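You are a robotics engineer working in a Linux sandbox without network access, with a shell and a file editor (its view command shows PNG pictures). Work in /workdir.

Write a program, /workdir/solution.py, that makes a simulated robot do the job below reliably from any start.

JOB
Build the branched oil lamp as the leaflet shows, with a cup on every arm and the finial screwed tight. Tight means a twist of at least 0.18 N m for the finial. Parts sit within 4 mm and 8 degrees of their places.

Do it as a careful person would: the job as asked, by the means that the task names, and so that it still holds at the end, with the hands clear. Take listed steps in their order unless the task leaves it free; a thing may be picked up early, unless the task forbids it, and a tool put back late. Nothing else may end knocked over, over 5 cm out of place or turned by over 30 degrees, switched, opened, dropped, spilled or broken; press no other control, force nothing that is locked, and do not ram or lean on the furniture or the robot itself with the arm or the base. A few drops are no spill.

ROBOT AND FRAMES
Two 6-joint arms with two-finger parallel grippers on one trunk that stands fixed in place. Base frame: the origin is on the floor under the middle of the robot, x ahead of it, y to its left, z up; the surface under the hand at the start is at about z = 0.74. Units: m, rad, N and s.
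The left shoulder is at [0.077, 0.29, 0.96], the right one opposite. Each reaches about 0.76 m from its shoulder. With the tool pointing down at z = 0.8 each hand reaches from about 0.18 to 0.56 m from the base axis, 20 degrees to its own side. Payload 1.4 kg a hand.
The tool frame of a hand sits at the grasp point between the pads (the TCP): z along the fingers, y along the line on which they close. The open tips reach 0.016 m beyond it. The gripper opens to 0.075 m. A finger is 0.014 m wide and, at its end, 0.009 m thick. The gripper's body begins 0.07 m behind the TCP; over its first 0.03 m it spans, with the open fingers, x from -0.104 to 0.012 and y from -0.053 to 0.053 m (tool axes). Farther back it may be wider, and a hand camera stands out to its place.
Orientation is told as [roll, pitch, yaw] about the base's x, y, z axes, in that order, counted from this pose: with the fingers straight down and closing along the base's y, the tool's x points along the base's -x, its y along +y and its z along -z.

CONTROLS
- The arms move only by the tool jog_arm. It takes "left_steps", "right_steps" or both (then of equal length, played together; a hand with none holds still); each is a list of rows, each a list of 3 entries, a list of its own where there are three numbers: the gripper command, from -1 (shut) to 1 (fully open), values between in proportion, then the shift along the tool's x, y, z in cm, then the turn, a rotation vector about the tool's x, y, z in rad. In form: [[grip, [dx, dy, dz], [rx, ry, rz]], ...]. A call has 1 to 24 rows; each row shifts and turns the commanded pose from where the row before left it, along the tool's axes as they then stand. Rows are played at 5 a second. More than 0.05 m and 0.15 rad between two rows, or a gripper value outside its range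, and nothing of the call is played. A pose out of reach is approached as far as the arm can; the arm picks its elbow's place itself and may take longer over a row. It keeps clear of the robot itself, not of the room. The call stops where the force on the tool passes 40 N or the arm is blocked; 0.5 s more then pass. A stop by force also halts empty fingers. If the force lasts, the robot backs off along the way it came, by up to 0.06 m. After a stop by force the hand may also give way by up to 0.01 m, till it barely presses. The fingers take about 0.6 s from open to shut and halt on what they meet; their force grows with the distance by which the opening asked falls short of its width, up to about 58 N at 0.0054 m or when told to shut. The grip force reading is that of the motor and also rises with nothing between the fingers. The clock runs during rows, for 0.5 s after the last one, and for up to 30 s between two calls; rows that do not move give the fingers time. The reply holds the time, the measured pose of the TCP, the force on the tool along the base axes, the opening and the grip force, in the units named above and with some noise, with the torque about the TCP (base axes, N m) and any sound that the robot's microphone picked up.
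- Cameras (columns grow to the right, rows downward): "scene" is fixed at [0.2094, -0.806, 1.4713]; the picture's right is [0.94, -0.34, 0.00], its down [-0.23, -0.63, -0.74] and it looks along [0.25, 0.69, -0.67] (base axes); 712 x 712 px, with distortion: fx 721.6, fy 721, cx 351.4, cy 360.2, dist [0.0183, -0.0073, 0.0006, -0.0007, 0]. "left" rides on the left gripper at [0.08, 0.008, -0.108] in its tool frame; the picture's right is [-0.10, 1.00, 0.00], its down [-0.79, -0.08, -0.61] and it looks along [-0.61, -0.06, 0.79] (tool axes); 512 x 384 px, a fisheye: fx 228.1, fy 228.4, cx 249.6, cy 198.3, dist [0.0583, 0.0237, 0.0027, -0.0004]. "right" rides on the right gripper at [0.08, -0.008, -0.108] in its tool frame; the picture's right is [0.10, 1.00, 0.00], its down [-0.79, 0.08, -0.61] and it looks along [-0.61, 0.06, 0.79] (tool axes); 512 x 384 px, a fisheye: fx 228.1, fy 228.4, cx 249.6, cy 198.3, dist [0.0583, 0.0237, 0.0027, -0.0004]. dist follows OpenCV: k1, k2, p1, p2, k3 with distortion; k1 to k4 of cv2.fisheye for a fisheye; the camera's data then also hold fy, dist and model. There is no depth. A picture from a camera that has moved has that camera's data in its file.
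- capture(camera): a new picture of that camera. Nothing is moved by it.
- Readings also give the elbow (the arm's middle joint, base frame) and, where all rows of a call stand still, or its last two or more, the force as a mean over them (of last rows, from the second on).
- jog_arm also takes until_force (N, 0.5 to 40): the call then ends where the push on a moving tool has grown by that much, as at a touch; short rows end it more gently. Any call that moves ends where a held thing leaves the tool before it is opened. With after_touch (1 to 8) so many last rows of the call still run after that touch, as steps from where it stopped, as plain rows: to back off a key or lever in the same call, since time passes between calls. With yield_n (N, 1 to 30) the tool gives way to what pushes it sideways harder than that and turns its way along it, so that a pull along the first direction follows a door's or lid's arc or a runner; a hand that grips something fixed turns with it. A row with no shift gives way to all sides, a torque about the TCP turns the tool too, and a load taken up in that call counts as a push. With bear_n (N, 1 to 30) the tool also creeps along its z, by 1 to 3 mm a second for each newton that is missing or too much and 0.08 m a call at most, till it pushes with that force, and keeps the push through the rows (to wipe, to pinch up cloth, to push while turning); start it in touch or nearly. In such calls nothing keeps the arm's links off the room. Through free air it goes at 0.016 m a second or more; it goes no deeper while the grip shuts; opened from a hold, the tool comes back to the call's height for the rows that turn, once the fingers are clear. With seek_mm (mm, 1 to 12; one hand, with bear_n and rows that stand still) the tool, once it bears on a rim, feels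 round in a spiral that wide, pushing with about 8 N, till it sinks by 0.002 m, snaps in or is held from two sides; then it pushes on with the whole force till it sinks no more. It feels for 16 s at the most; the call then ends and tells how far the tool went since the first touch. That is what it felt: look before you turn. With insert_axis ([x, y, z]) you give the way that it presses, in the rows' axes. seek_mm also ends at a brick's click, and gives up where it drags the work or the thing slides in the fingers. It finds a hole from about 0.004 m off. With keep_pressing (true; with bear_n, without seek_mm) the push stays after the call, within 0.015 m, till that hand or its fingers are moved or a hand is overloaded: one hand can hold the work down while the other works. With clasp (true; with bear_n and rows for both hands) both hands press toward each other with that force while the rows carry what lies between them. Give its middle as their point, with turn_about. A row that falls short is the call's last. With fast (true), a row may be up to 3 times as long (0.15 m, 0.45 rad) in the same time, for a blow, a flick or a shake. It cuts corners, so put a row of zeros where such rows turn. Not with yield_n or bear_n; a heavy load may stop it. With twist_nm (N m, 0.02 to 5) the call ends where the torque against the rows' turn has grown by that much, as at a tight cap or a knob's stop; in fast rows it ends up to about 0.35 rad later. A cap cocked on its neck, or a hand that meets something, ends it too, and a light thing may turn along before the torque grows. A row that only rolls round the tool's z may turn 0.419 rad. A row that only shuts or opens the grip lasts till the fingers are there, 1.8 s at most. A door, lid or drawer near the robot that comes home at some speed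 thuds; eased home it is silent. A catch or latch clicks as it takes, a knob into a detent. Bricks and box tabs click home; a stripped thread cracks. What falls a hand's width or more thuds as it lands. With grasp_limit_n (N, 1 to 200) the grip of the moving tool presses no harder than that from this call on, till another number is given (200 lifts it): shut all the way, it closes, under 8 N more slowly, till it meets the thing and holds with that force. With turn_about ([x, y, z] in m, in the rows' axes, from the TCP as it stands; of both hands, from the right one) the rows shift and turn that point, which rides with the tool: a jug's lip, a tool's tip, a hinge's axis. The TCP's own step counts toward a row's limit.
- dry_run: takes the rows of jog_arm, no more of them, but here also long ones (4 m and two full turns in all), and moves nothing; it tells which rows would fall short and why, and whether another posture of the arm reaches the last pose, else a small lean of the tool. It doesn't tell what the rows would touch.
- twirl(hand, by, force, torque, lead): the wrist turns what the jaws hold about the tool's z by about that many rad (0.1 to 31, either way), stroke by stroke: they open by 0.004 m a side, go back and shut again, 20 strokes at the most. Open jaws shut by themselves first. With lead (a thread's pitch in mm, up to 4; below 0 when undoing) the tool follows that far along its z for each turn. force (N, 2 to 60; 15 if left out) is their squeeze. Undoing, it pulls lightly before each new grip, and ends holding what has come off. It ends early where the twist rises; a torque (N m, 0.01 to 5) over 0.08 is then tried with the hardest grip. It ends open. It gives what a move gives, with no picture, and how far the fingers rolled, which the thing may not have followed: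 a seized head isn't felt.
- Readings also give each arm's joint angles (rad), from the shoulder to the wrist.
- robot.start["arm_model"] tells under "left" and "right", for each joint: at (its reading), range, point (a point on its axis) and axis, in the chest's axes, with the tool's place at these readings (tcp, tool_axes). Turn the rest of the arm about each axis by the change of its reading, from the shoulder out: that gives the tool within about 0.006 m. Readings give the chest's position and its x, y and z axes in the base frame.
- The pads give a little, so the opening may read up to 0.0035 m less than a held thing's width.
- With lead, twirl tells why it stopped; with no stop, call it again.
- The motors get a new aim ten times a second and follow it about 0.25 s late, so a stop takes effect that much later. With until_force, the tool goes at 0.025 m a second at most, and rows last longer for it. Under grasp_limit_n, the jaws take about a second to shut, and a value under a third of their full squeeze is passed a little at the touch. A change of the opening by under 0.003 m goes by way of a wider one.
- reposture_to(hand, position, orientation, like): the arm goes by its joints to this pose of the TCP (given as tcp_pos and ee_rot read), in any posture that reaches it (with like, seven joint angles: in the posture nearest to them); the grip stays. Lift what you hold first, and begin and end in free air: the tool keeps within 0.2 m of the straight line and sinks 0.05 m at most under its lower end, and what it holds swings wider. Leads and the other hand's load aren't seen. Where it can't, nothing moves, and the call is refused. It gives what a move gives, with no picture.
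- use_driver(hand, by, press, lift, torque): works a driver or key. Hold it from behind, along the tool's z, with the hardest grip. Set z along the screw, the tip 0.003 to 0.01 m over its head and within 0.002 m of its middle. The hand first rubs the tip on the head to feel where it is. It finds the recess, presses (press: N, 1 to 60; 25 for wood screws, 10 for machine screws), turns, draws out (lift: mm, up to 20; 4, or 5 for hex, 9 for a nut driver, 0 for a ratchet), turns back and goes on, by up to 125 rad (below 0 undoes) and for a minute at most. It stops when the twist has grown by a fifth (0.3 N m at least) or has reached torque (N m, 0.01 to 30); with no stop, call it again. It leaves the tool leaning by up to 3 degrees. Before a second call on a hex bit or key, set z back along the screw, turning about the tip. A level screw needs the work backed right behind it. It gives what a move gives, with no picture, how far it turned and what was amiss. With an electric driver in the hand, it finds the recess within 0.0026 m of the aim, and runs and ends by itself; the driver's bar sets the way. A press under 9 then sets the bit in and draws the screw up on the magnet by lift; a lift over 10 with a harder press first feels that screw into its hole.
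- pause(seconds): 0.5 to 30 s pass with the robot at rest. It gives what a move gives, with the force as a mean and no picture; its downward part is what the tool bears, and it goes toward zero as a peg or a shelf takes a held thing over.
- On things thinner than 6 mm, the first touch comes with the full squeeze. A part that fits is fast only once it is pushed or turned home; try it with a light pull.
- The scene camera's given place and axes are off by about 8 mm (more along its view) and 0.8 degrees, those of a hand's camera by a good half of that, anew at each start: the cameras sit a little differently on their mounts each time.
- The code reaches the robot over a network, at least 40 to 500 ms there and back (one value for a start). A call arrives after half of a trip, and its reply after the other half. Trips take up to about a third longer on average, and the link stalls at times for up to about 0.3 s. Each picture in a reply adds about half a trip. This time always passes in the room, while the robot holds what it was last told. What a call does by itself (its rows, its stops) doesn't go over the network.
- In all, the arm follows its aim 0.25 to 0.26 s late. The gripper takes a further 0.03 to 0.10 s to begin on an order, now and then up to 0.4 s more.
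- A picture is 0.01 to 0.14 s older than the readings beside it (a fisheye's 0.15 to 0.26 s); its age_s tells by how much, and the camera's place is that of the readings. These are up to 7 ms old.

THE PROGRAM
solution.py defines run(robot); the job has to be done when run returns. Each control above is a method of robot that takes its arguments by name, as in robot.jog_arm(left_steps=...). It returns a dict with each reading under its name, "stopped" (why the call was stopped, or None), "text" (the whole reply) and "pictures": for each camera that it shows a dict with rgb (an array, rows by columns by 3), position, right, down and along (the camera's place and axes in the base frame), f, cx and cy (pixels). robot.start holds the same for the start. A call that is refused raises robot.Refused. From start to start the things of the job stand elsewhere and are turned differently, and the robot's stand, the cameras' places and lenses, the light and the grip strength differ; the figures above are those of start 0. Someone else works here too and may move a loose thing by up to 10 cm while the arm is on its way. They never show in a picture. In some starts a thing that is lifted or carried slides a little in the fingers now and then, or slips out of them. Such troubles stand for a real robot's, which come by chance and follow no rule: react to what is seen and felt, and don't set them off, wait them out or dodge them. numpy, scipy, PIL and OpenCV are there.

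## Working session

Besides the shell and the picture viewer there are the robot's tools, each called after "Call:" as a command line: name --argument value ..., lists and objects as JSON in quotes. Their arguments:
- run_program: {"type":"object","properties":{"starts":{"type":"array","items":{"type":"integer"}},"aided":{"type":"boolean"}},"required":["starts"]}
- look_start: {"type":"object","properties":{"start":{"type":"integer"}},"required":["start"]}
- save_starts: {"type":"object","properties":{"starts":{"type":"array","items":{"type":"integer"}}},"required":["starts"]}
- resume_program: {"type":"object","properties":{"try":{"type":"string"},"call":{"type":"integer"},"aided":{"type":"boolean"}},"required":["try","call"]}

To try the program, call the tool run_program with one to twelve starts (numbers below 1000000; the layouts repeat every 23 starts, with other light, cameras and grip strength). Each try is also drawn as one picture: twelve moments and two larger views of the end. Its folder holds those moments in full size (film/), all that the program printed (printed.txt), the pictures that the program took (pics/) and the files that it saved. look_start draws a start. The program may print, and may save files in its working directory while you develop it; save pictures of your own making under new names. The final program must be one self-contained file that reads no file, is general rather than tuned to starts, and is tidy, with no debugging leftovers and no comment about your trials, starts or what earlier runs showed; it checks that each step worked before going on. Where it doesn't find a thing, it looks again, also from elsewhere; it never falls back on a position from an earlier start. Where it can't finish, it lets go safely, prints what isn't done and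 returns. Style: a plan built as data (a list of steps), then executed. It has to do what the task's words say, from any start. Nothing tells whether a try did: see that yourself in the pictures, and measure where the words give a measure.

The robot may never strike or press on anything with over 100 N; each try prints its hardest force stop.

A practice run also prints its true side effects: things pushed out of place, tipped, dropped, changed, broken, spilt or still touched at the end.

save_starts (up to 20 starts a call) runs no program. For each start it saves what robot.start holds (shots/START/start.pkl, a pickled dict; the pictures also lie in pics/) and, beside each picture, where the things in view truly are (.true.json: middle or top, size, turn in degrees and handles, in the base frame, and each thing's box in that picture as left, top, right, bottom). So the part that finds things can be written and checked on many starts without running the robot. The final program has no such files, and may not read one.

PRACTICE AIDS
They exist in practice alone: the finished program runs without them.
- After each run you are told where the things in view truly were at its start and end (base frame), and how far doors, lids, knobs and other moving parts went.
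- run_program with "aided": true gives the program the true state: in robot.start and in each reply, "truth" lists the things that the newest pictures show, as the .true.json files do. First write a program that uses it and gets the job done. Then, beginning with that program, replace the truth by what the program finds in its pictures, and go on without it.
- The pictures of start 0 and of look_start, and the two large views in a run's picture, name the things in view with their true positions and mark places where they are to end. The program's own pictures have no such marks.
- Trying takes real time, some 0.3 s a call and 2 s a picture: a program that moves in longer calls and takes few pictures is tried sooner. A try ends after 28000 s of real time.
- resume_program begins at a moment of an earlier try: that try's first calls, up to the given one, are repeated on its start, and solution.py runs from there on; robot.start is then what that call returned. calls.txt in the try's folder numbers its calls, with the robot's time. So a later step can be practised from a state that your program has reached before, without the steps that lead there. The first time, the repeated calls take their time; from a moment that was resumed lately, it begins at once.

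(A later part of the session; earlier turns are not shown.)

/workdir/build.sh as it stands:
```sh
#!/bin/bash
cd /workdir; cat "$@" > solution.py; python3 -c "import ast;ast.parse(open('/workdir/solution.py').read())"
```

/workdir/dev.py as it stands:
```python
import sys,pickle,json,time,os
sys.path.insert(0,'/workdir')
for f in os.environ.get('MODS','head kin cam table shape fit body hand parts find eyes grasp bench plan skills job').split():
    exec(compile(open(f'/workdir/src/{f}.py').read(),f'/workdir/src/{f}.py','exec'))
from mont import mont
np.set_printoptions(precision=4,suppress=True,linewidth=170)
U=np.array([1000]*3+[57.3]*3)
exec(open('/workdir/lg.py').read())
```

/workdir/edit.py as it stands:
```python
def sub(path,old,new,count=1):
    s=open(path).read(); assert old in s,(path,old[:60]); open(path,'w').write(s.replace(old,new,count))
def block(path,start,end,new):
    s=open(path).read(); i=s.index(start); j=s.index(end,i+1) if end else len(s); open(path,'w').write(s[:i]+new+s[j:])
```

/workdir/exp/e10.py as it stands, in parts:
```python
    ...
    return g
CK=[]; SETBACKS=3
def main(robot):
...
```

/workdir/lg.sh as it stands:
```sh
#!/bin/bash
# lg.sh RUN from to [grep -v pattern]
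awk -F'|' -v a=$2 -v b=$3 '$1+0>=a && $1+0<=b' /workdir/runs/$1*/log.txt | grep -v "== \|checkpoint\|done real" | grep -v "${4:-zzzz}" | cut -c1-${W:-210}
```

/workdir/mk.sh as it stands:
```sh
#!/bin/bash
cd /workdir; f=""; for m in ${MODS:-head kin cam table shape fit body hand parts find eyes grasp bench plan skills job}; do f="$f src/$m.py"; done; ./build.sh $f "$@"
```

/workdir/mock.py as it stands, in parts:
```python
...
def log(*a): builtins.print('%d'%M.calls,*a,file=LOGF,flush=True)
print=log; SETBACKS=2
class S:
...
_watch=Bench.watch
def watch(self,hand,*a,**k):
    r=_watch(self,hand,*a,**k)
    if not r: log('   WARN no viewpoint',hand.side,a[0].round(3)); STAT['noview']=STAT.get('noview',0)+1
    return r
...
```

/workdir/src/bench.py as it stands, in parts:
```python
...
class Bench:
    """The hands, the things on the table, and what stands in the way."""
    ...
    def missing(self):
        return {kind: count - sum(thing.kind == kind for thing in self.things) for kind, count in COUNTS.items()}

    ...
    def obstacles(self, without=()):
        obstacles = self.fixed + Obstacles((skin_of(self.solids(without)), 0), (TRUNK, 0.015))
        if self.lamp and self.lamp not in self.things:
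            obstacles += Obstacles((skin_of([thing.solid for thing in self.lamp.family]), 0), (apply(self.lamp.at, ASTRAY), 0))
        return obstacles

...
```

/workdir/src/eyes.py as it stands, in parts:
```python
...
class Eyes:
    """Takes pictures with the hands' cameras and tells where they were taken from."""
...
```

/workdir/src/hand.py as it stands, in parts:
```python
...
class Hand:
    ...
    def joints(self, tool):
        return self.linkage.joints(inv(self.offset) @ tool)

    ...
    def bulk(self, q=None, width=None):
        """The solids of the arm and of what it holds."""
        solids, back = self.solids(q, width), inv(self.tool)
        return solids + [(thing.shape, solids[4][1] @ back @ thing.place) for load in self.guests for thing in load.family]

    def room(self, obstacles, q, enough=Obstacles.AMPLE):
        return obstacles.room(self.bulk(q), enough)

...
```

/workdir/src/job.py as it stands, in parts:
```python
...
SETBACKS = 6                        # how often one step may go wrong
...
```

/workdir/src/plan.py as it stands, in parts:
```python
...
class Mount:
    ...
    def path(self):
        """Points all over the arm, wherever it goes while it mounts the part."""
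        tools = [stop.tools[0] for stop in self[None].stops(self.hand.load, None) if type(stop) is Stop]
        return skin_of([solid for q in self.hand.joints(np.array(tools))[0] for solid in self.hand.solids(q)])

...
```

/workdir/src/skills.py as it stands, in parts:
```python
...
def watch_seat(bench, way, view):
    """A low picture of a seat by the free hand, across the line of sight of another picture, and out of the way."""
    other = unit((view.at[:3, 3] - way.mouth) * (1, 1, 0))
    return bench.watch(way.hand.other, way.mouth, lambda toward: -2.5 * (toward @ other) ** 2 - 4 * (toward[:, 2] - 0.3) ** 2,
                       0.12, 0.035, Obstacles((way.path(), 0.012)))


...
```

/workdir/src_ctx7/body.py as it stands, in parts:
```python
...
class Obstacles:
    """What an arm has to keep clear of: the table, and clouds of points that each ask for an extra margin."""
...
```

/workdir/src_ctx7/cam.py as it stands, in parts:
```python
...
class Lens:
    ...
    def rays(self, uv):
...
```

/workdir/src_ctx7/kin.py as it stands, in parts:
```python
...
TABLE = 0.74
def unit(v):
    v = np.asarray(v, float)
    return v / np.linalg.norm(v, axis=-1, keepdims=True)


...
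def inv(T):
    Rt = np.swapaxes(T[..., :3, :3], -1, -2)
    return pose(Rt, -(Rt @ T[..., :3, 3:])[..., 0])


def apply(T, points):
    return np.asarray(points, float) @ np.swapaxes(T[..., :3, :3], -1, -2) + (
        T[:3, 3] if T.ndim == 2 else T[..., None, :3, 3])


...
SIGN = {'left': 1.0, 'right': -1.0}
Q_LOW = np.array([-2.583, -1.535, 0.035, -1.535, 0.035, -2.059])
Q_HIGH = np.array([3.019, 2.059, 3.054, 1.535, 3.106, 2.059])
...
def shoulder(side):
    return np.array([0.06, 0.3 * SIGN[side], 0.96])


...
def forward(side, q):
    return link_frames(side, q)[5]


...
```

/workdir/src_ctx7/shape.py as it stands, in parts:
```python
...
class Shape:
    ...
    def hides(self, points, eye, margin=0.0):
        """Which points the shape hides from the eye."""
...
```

```bash
cd /workdir && export OMP_NUM_THREADS=1 && cat > t23.py <<'E'
import sys; sys.argv=sys.argv[:1]+sys.argv[1:]
src=open('/workdir/mock.py').read(); head,tail=src.split("if __name__=='__main__':")
exec(head)
def said(r): return ''
def viewpoint(self, hand, target, obstacles, blockers, distance, liking, radius=0.03):
    rng, n = hand.rng, 6000
    q = rng.uniform(Q_LOW + 0.15, Q_HIGH - 0.15, (n, 6))
    q[:, :3], q[:, 3] = (0, 0, 1.5), rng.uniform(-1.0, 2.1, n)
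    heading = np.arctan2(*(target - shoulder(hand.side))[1::-1])
    q[:, 0] = -SIGN[hand.side] * heading + rng.uniform(-0.6, 0.6, n)
    cameras = forward(hand.side, q) @ hand.linkage.mount
    span = distance * (1 + 0.9 * rng.random(n) ** 2)
    rim = np.minimum(radius / span * 228, 70)
    pixels = np.c_[rng.uniform(150, 350, n), rng.uniform(12 + rim, 160 - rim)]
    toward = -np.einsum('nij,nj->ni', cameras[:, :3, :3], hand.lens.rays(pixels))
    cameras[:, :3, 3] = target + span[:, None] * toward
    q, reach = hand.linkage.joints(cameras @ inv(hand.linkage.mount))
    cost = np.log(span / distance) - liking(toward) + 0.5 * np.linalg.norm((q - hand.q) * hand.LEVER, axis=1)
    order = np.nonzero((reach > 0.12) & (cameras[:, 2, 3] > TABLE + 0.035))[0]; order=order[np.argsort(cost[order])]
    probes = target + np.vstack([np.zeros(3), 0.3 * radius * np.eye(3), -0.3 * radius * np.eye(3)[:2]])
    room=hand.room(obstacles,q[order],enough=0.016)>=0.016
    vis=np.array([not any(shape.hides(apply(inv(at), probes), apply(inv(at), cameras[k, :3, 3])).any() for shape, at in blockers) for k in order[room]],bool)
    ok=order[room][vis]
    if radius==0.035: log('VP',hand.side,target.round(3),'reach',len(order),'room',room.sum(),'vis',len(ok),'first rank',np.nonzero(room)[0][vis][:1],'best span %s elev %s az %s'%(span[ok[:1]].round(2),np.degrees(np.arcsin(toward[ok[:1],2])).round(),np.degrees(np.arctan2(toward[ok[:1],1],toward[ok[:1],0])).round()),'az range',np.percentile(np.degrees(np.arctan2(toward[ok,1],toward[ok,0]))%360,[2,98]).round() if len(ok) else '')
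    yield from q[ok]
Eyes.viewpoint=viewpoint
exec("if 1:"+tail)
E
python3 t23.py 26; grep "VP\|WARN\| seat" runs/mock/26.txt | cut -c1-150
```

```text
26 all calls 587 rows 7272 pics 296 cpu 183 {'slide': 1, 'pick': 20, 'hand_over': 6, 'tight': 1, 'put_down': 1, 'noview': 4}
35 VP left [ 0.361 -0.109  0.958] reach 1714 room 33 vis 28 first rank [281] best span [0.2] elev [12.] az [154.] az range [ 75. 155.]
38 VP left [ 0.361 -0.109  0.958] reach 1708 room 26 vis 26 first rank [244] best span [0.17] elev [11.] az [81.] az range [ 77. 137.]
58    seat right pivot -0.79 drop 0.000 cpu 2.1 
67 VP left [ 0.361 -0.109  0.958] reach 1672 room 27 vis 27 first rank [555] best span [0.17] elev [11.] az [137.] az range [ 65. 138.]
70 VP left [ 0.361 -0.109  0.958] reach 1728 room 41 vis 39 first rank [164] best span [0.15] elev [34.] az [77.] az range [ 73. 133.]
88    seat right pivot -0.65 drop 0.000 cpu 2.0 
99 VP left [ 0.361 -0.109  0.958] reach 1672 room 25 vis 23 first rank [279] best span [0.22] elev [26.] az [122.] az range [ 74. 160.]
102 VP left [ 0.361 -0.109  0.958] reach 1640 room 23 vis 18 first rank [321] best span [0.22] elev [16.] az [69.] az range [ 73. 161.]
120    seat right pivot -0.85 drop 0.000 cpu 1.9 
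144 VP right [ 0.349 -0.092  0.834] reach 2101 room 148 vis 66 first rank [36] best span [0.16] elev [21.] az [-148.] az range [207. 258.]
147 VP right [ 0.349 -0.092  0.834] reach 2058 room 114 vis 43 first rank [522] best span [0.12] elev [47.] az [-100.] az range [215. 259.]
155    seat left pivot -0.00 drop 0.000 cpu 2.9 
169    WARN glide room -25.3 right settle reach_for
183 VP left [ 0.372 -0.127  0.834] reach 1624 room 43 vis 10 first rank [147] best span [0.21] elev [10.] az [66.] az range [62. 79.]
186 VP left [ 0.372 -0.127  0.834] reach 1676 room 46 vis 8 first rank [1397] best span [0.16] elev [48.] az [77.] az range [72. 78.]
194    seat right pivot -0.00 drop 0.000 cpu 2.3 
215 VP left [ 0.378 -0.098  0.834] reach 1694 room 15 vis 14 first rank [150] best span [0.19] elev [21.] az [132.] az range [ 77. 132.]
218 VP left [ 0.378 -0.098  0.834] reach 1722 room 9 vis 8 first rank [1239] best span [0.23] elev [3.] az [87.] az range [ 90. 126.]
226    seat right pivot -0.00 drop 0.000 cpu 2.4 
261 VP left [ 0.343 -0.121  0.834] reach 1718 room 53 vis 16 first rank [68] best span [0.17] elev [18.] az [123.] az range [ 98. 131.]
264 VP left [ 0.343 -0.121  0.834] reach 1702 room 61 vis 16 first rank [1122] best span [0.16] elev [33.] az [127.] az range [ 91. 140.]
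271    seat right pivot -0.00 drop 0.000 cpu 4.1 
281 VP right [ 0.302 -0.021  0.866] reach 1982 room 2 vis 2 first rank [1428] best span [0.22] elev [44.] az [-99.] az range [261. 266.]
284 VP right [ 0.302 -0.021  0.866] reach 2024 room 3 vis 2 first rank [1818] best span [0.23] elev [31.] az [-92.] az range [268. 268.]
291    seat left pivot -0.00 drop 0.000 cpu 2.1 
301 VP left [ 0.42  -0.197  0.866] reach 1343 room 11 vis 10 first rank [302] best span [0.21] elev [6.] az [102.] az range [ 63. 144.]
304 VP left [ 0.42  -0.197  0.866] reach 1347 room 10 vis 7 first rank [1107] best span [0.22] elev [-2.] az [67.] az range [64. 95.]
312    seat right pivot -0.00 drop 0.000 cpu 1.9 
323 VP left [ 0.273 -0.168  0.866] reach 1703 room 1 vis 1 first rank [1308] best span [0.21] elev [30.] az [73.] az range [73. 73.]
326 VP left [ 0.273 -0.168  0.866] reach 1733 room 1 vis 0 first rank [] best span [] elev [] az [] az range 
326    WARN no viewpoint left [ 0.273 -0.168  0.866]
332    seat right pivot -0.00 drop 0.000 cpu 1.9 
340 VP left [ 0.449 -0.05   0.866] reach 1678 room 101 vis 99 first rank [45] best span [0.12] elev [13.] az [132.] az range [ 78. 142.]
344 VP left [ 0.449 -0.05   0.866] reach 1626 room 84 vis 59 first rank [63] best span [0.16] elev [34.] az [56.] az range [ 59. 156.]
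352    seat right pivot -0.00 drop 0.000 cpu 6.9 
361 VP left [ 0.361 -0.109  0.958] reach 1710 room 17 vis 17 first rank [495] best span [0.23] elev [9.] az [123.] az range [ 81. 154.]
364 VP left [ 0.361 -0.109  0.958] reach 1718 room 16 vis 16 first rank [489] best span [0.18] elev [43.] az [77.] az range [ 75. 155.]
377    seat right pivot -0.00 drop 0.000 cpu 2.3 
386 VP left [ 0.361 -0.109  0.958] reach 1740 room 27 vis 26 first rank [340] best span [0.18] elev [20.] az [103.] az range [ 78. 157.]
389 VP left [ 0.361 -0.109  0.958] reach 1678 room 21 vis 21 first rank [384] best span [0.17] elev [29.] az [52.] az range [ 56. 160.]
399    seat right pivot -0.00 drop 0.000 cpu 2.0 
420 VP left [ 0.349 -0.092  0.912] reach 1799 room 33 vis 33 first rank [259] best span [0.16] elev [24.] az [79.] az range [ 77. 127.]
423 VP left [ 0.349 -0.092  0.912] reach 1706 room 33 vis 33 first rank [844] best span [0.14] elev [9.] az [119.] az range [ 78. 123.]
431    seat right pivot -0.00 drop 0.000 cpu 2.8 
452 VP left [ 0.372 -0.127  0.912] reach 1692 room 50 vis 10 first rank [198] best span [0.23] elev [5.] az [60.] az range [61. 73.]
455 VP left [ 0.372 -0.127  0.912] reach 1622 room 57 vis 6 first rank [1525] best span [0.22] elev [15.] az [62.] az range [60. 77.]
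462    seat right pivot -0.00 drop 0.000 cpu 2.0 
473 VP right [ 0.322 -0.052  0.944] reach 1843 room 36 vis 36 first rank [226] best span [0.21] elev [22.] az [-149.] az range [187. 294.]
476 VP right [ 0.322 -0.052  0.944] reach 1838 room 36 vis 22 first rank [129] best span [0.17] elev [5.] az [-70.] az range [189. 288.]
484    seat left pivot -0.00 drop 0.000 cpu 2.6 
495 VP right [ 0.399 -0.167  0.944] reach 1855 room 146 vis 142 first rank [0] best span [0.12] elev [23.] az [-162.] az range [171. 281.]
498 VP right [ 0.399 -0.167  0.944] reach 1846 room 152 vis 115 first rank [29] best span [0.12] elev [31.] az [-87.] az range [188. 278.]
506    seat left pivot -0.00 drop 0.000 cpu 2.9 
517 VP left [ 0.361 -0.109  0.958] reach 1741 room 36 vis 22 first rank [329] best span [0.19] elev [17.] az [131.] az range [ 79. 137.]
520 VP left [ 0.361 -0.109  0.958] reach 1700 room 25 vis 19 first rank [76] best span [0.18] elev [33.] az [43.] az range [ 49. 151.]
529    seat right pivot -0.00 drop 0.000 cpu 2.5 
540 VP left [ 0.361 -0.109  0.958] reach 1700 room 57 vis 48 first rank [758] best span [0.19] elev [41.] az [74.] az range [ 64. 149.]
543 VP left [ 0.361 -0.109  0.958] reach 1698 room 47 vis 31 first rank [226] best span [0.12] elev [24.] az [135.] az range [ 75. 128.]
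551    seat right pivot -0.00 drop 0.000 cpu 1.9 
553    WARN no viewpoint right [ 0.361 -0.109  0.9  ]
553    WARN no viewpoint right [ 0.361 -0.109  0.9  ]
553    WARN no viewpoint right [ 0.361 -0.109  0.9  ]
```

```bash
cd /workdir && export OMP_NUM_THREADS=1 && python3 - <<'E'
exec(open('edit.py').read())
block('src/eyes.py','        rng, n = hand.rng, 6000',None,'''        rng, n = hand.rng, 20000
        q = rng.uniform(Q_LOW + 0.15, Q_HIGH - 0.15, (n, 6))
        q[:, :3], q[:, 3] = (0, 0, 1.5), rng.uniform(-1.0, 2.1, n)
        heading = np.arctan2(*(target - shoulder(hand.side))[1::-1])
        q[:, 0] = -SIGN[hand.side] * heading + rng.uniform(-0.7, 0.7, n)
        cameras, span = forward(hand.side, q) @ hand.linkage.mount, distance * (1 + 1.1 * rng.random(n) ** 1.5)
        rim, pixels = np.minimum(radius / span * 228, 70), rng.uniform((-230, -190), (230, 20), (n, 2))
        framed = (np.linalg.norm(pixels, axis=1) < 255 - rim) & (np.abs(pixels[:, 1] + 85) < 105 - rim)
        framed &= (pixels[:, 1] < -35 - rim) | (np.abs(pixels[:, 0]) > 85 + rim)
        toward = -np.einsum('nij,nj->ni', cameras[:, :3, :3], hand.lens.rays(pixels + (253, 195)))
        cameras[:, :3, 3] = target + span[:, None] * toward
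        q, reach = hand.linkage.joints(cameras @ inv(hand.linkage.mount))
        cost = np.log(span / distance) - liking(toward) + 0.5 * np.linalg.norm((q - hand.q) * hand.LEVER, axis=1)
        order = np.nonzero(framed & (reach > 0.12) & (cameras[:, 2, 3] > TABLE + 0.035))[0]
        probes = target + np.vstack([np.zeros(3), 0.25 * radius * np.eye(3), -0.25 * radius * np.eye(3)[:2]])
        for batch in np.array_split(order[np.argsort(cost[order])], 1 + len(order) // 100):
            for k in batch[hand.room(obstacles, q[batch], 0.014) >= 0.014]:
                if not any(shape.hides(apply(inv(at), probes), apply(inv(at), cameras[k, :3, 3])).any() for shape, at in blockers):
                    yield q[k]
''')
sub('src/skills.py','Obstacles((way.path(), 0.012))','Obstacles((way.path(), 0.004))')
sub('src/hand.py','''    def room(self, obstacles, q, enough=Obstacles.AMPLE):
        return obstacles.room(self.bulk(q), enough)''','''    def room(self, obstacles, q, enough=Obstacles.AMPLE, least=-0.004):
        return obstacles.room(self.bulk(q), enough, least)''')
sub('src/eyes.py','hand.room(obstacles, q[batch], 0.014) >= 0.014','hand.room(obstacles, q[batch], 0.015, 0.014) > 0.014')
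sub('mock.py',"print=log; SETBACKS=2","print=log; SETBACKS=2; said=lambda r:''")
sub('mock.py',"""    if not r: log('   WARN no viewpoint'""","""    if r: d=r[0].at[:3,3]-a[0]; log('   VP',hand.side,'span %.2f elev %.0f az %.0f'%(np.linalg.norm(d),np.degrees(np.arcsin(unit(d)[2])),np.degrees(np.arctan2(d[1],d[0]))%360),'cpu %.1f'%(time.process_time()-t))
    if not r: log('   WARN no viewpoint'""")
sub('mock.py',"    r=_watch(self,hand,*a,**k)","    t=time.process_time(); r=_watch(self,hand,*a,**k)")
E
./mk.sh; time ./mockall.sh 26 27;  grep "VP\|WARN\|mount" runs/mock/26.txt | cut -c1-150 | cut -d' ' -f2- | tr -s ' ' | tr '\n' ';' | sed 's/mount/\nmount/g'
```

```text
26 all calls 587 rows 7358 pics 297 cpu 116 {'slide': 1, 'pick': 20, 'hand_over': 6, 'tight': 1, 'put_down': 1, 'noview': 3}
27 all calls 626 rows 7657 pics 310 cpu 135 {'pick': 24, 'tight': 2, 'put_down': 5, 'slide': 1, 'hand_over': 5, 'noview': 3}
 VP right span 0.22 elev 32 az 165 cpu 0.2; VP right span 0.20 elev 35 az 241 cpu 0.2; VP right span 0.20 elev 34 az 183 cpu 0.4; VP right span 0.19 elev 32 az 251 cpu 0.2;
mount dish 1 of 1; VP left span 0.22 elev 11 az 156 cpu 0.2; VP left span 0.19 elev 14 az 87 cpu 0.2;
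mount short baluster 1 of 1; VP left span 0.18 elev 10 az 157 cpu 0.2; VP left span 0.17 elev 29 az 65 cpu 1.5;
mount cross hub 1 of 1; VP left span 0.17 elev 20 az 123 cpu 0.2; VP left span 0.17 elev 6 az 40 cpu 0.3;
mount long arm 1 of 4; VP right span 0.14 elev 29 az 210 cpu 0.2; VP right span 0.16 elev 18 az 261 cpu 0.4;
mount long arm 2 of 4; WARN glide room -25.3 right settle reach_for;
mount long arm 2 of 4: the right hand was held up;
mount dish 1 of 1;
mount short baluster 1 of 1;
mount cross hub 1 of 1;
mount long arm 1 of 4;
mount long arm 2 of 4; VP left span 0.24 elev 9 az 53 cpu 0.2; VP left span 0.20 elev 52 az 84 cpu 0.6;
mount long arm 3 of 4; VP left span 0.16 elev 17 az 136 cpu 0.2; VP left span 0.23 elev 20 az 72 cpu 0.3;
mount long arm 4 of 4; VP left span 0.13 elev 35 az 131 cpu 0.2; VP left span 0.21 elev 51 az 73 cpu 0.6;
mount cup 1 of 6; VP right span 0.23 elev 19 az 214 cpu 0.2; VP right span 0.23 elev 21 az 292 cpu 3.1;
mount cup 2 of 6; VP left span 0.18 elev 17 az 92 cpu 0.2; VP left span 0.25 elev 5 az 150 cpu 2.3;
mount cup 3 of 6; VP left span 0.25 elev 20 az 121 cpu 0.2; VP left span 0.24 elev 13 az 38 cpu 0.6;
mount cup 4 of 6; VP left span 0.14 elev 18 az 143 cpu 0.2; VP left span 0.24 elev 18 az 61 cpu 0.2;
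mount tall baluster 1 of 1; VP left span 0.16 elev 24 az 142 cpu 0.3; VP left span 0.18 elev 31 az 46 cpu 0.8;
mount straight hub 1 of 1; VP left span 0.15 elev 19 az 105 cpu 0.3; VP left span 0.23 elev -1 az 36 cpu 0.3;
mount short arm 1 of 2; VP left span 0.15 elev 25 az 71 cpu 0.2; VP left span 0.24 elev 20 az 143 cpu 1.4;
mount short arm 2 of 2; VP left span 0.22 elev 4 az 49 cpu 0.2; VP left span 0.18 elev 15 az 80 cpu 0.8;
mount cup 5 of 6; VP right span 0.17 elev 16 az 217 cpu 0.2; VP right span 0.22 elev 5 az 288 cpu 0.4;
mount cup 6 of 6; VP right span 0.12 elev 22 az 199 cpu 0.2; VP right span 0.13 elev 12 az 288 cpu 0.4;
mount bowl 1 of 1; VP left span 0.21 elev 17 az 147 cpu 0.2; VP left span 0.23 elev 12 az 65 cpu 1.6;
mount finial 1 of 1; VP left span 0.17 elev -10 az 35 cpu 0.2; VP left span 0.15 elev 26 az 124 cpu 0.4; WARN no viewpoint right [ 0.361 -0.109 0.9 ]; WARN no viewpoint right [ 0.361 -0.109 0.9 ]; WARN no viewpoint right [ 0.361 -0.109 0.9 ]; VP right span 0.12 elev 42 az 187 cpu 0.3; VP right span 0.12 elev 12 az 219 cpu 0.2; VP right span 0.15 elev 30 az 269 cpu 0.3; VP right span 0.15 elev 26 az 154 cpu 0.3; VP right span 0.14 elev 21 az 185 cpu 0.2; VP right span 0.13 elev 21 az 232 cpu 0.2; VP right span 0.14 elev 31 az 153 cpu 0.3; VP right span 0.19 elev 39 az 198 cpu 0.4; VP right span 0.12 elev 21 az 275 cpu 0.4; VP right span 0.14 elev 36 az 158 cpu 3.0; VP right span 0.14 elev 29 az 208 cpu 0.1; VP right span 0.12 elev 33 az 249 cpu 0.2; VP right span 0.12 elev 30 az 188 cpu 0.6; VP right span 0.13 elev 19 az 212 cpu 0.1; VP right span 0.13 elev 22 az 273 cpu 0.2; VP right span 0.12 elev 16 az 150 cpu 0.2; VP right span 0.13 elev 17 az 195 cpu 0.2; VP right span 0.13 elev 25 az 249 cpu 0.1;
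real	2m17.229s
user	3m57.950s
sys	0m15.022s
```

```bash
cd /workdir && sed -i 's/^CK=\[\]; SETBACKS=3/CK=[]; SETBACKS=2/' exp/e10.py && cat >> exp/e10.py <<'E'
_missing=Bench.find_missing; SWEEPS=[0]
def find_missing(self):
    if any(self.missing().values()): SWEEPS[0]+=1
    if SWEEPS[0]>2: raise RuntimeError('too many sweeps')
    _missing(self)
Bench.find_missing=find_missing
E
./mk.sh exp/dbg.py exp/e10.py
```

```text
(no output)
```

Call:
run_program --starts '[26,24]' --aided true

```text
start 26: the program ran to its end; ended at 1369 s after 549 calls; force stops 0; side effects: none; picture: runs/021_start26/film.png
truly, at the start (base frame, m): lamp foot middle [0.395, -0.114, 0.849], turned 152.0 degrees; drip dish middle [0.586, -0.287, 0.751], turned 76.0 degrees; short baluster middle [0.583, -0.167, 0.755], turned 65.0 degrees; cross hub middle [0.485, -0.563, 0.749], turned 38.0 degrees; long lamp arm middle [0.349, 0.231, 0.747], turned 101.0 degrees; oil cup middle [0.536, -0.017, 0.754], turned -11.0 degrees; long lamp arm middle [0.418, 0.295, 0.769], turned 96.0 degrees; oil cup middle [0.383, 0.072, 0.754], turned 163.0 degrees; long lamp arm middle [0.628, 0.147, 0.747], turned 64.0 degrees; oil cup middle [0.655, -0.086, 0.754], turned 14.0 degrees; long lamp arm middle [0.659, 0.008, 0.748], turned 55.0 degrees; oil cup middle [0.473, 0.062, 0.754], turned -150.0 degrees; tall baluster middle [0.347, -0.424, 0.77], turned -124.0 degrees; straight hub middle [0.617, -0.458, 0.749], turned 96.0 degrees; short lamp arm middle [0.353, 0.414, 0.747], turned -115.0 degrees; oil cup middle [0.654, 0.329, 0.754], turned 111.0 degrees
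truly, at the end (base frame, m): lamp foot middle [0.358, -0.1, 0.849], turned 123.0 degrees; drip dish middle [0.358, -0.1, 0.775], turned 113.0 degrees; short baluster middle [0.359, -0.099, 0.801], turned 91.0 degrees; cross hub middle [0.358, -0.1, 0.825], turned -58.0 degrees; long lamp arm middle [0.344, 0.239, 0.748], turned 98.0 degrees; oil cup middle [0.536, -0.017, 0.754], turned -11.0 degrees; long lamp arm middle [0.324, -0.044, 0.841], turned 122.0 degrees; oil cup middle [0.383, 0.072, 0.754], turned 163.0 degrees; long lamp arm middle [0.393, -0.155, 0.841], turned -58.0 degrees; oil cup middle [0.655, -0.086, 0.754], turned 14.0 degrees; long lamp arm middle [0.414, -0.065, 0.841], turned 32.0 degrees; oil cup middle [0.461, 0.058, 0.754], turned -166.0 degrees; tall baluster middle [0.347, -0.424, 0.77], turned -124.0 degrees; straight hub middle [0.617, -0.458, 0.749], turned 96.0 degrees; short lamp arm middle [0.353, 0.414, 0.747], turned -115.0 degrees; oil cup middle [0.654, 0.329, 0.754], turned 111.0 degrees
274 mount cross hub 1 of 1: the cross hub does not get to its seat
343 mount long arm 1 of 4: the left hand was held up
444 mount long arm 3 of 4: the long arm does not sit in the fingers as it should
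535 mount long arm 4 of 4: the fingers did not close on the long arm as they should
545 mount long arm 4 of 4: the long arm slipped out of the fingers
549 undone ['mount long arm 4 of 4'] 14

start 24: the program ran to its end; ended at 1218 s after 454 calls; force stops 0; side effects: none; picture: runs/021_start24/film.png
truly, at the start (base frame, m): lamp foot middle [0.44, -0.14, 0.849], turned -90.0 degrees; drip dish middle [0.627, -0.325, 0.751], turned -115.0 degrees; short baluster middle [0.643, -0.158, 0.755], turned 70.0 degrees; cross hub middle [0.3, -0.182, 0.749], turned 168.0 degrees; long lamp arm middle [0.321, 0.376, 0.747], turned -8.0 degrees; oil cup middle [0.315, -0.029, 0.754], turned 34.0 degrees; long lamp arm middle [0.445, 0.028, 0.747], turned 88.0 degrees; oil cup middle [0.368, 0.054, 0.754], turned -140.0 degrees; long lamp arm middle [0.626, 0.013, 0.748], turned 88.0 degrees; oil cup middle [0.489, -0.296, 0.754], turned -36.0 degrees; long lamp arm middle [0.413, 0.226, 0.769], turned 88.0 degrees; oil cup middle [0.574, -0.15, 0.754], turned -69.0 degrees; tall baluster middle [0.361, -0.415, 0.77], turned 123.0 degrees; straight hub middle [0.335, -0.362, 0.749], turned -179.0 degrees; short lamp arm middle [0.453, 0.206, 0.77], turned 88.0 degrees; oil cup middle [0.53, 0.009, 0.754], turned 58.0 degrees
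truly, at the end (base frame, m): lamp foot middle [0.366, -0.115, 0.849], turned -65.0 degrees; drip dish middle [0.365, -0.115, 0.775], turned -53.0 degrees; short baluster middle [0.366, -0.115, 0.801], turned 142.0 degrees; cross hub middle [0.366, -0.115, 0.825], turned -65.0 degrees; long lamp arm middle [0.321, 0.376, 0.747], turned -8.0 degrees; oil cup middle [0.44, -0.378, 0.754], turned -27.0 degrees; long lamp arm middle [0.452, 0.419, 0.748], turned -173.0 degrees; oil cup middle [0.368, 0.054, 0.754], turned -140.0 degrees; long lamp arm middle [0.394, -0.175, 0.839], turned -65.0 degrees; oil cup middle [0.489, -0.296, 0.754], turned -36.0 degrees; long lamp arm middle [0.413, 0.226, 0.769], turned 88.0 degrees; oil cup middle [0.574, -0.15, 0.754], turned -69.0 degrees; tall baluster middle [0.361, -0.415, 0.77], turned 123.0 degrees; straight hub middle [0.335, -0.362, 0.749], turned -179.0 degrees; short lamp arm middle [0.453, 0.206, 0.77], turned 88.0 degrees; oil cup middle [0.53, 0.009, 0.754], turned 58.0 degrees
77 place the foot: the cross hub does not sit in the fingers as it should
79 find the parts: the cross hub slipped out of the fingers
429 mount long arm 2 of 4: the long arm is not where it was
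452 mount long arm 2 of 4: the long arm is not where it was
454 undone ['mount long arm 2 of 4'] 16
```

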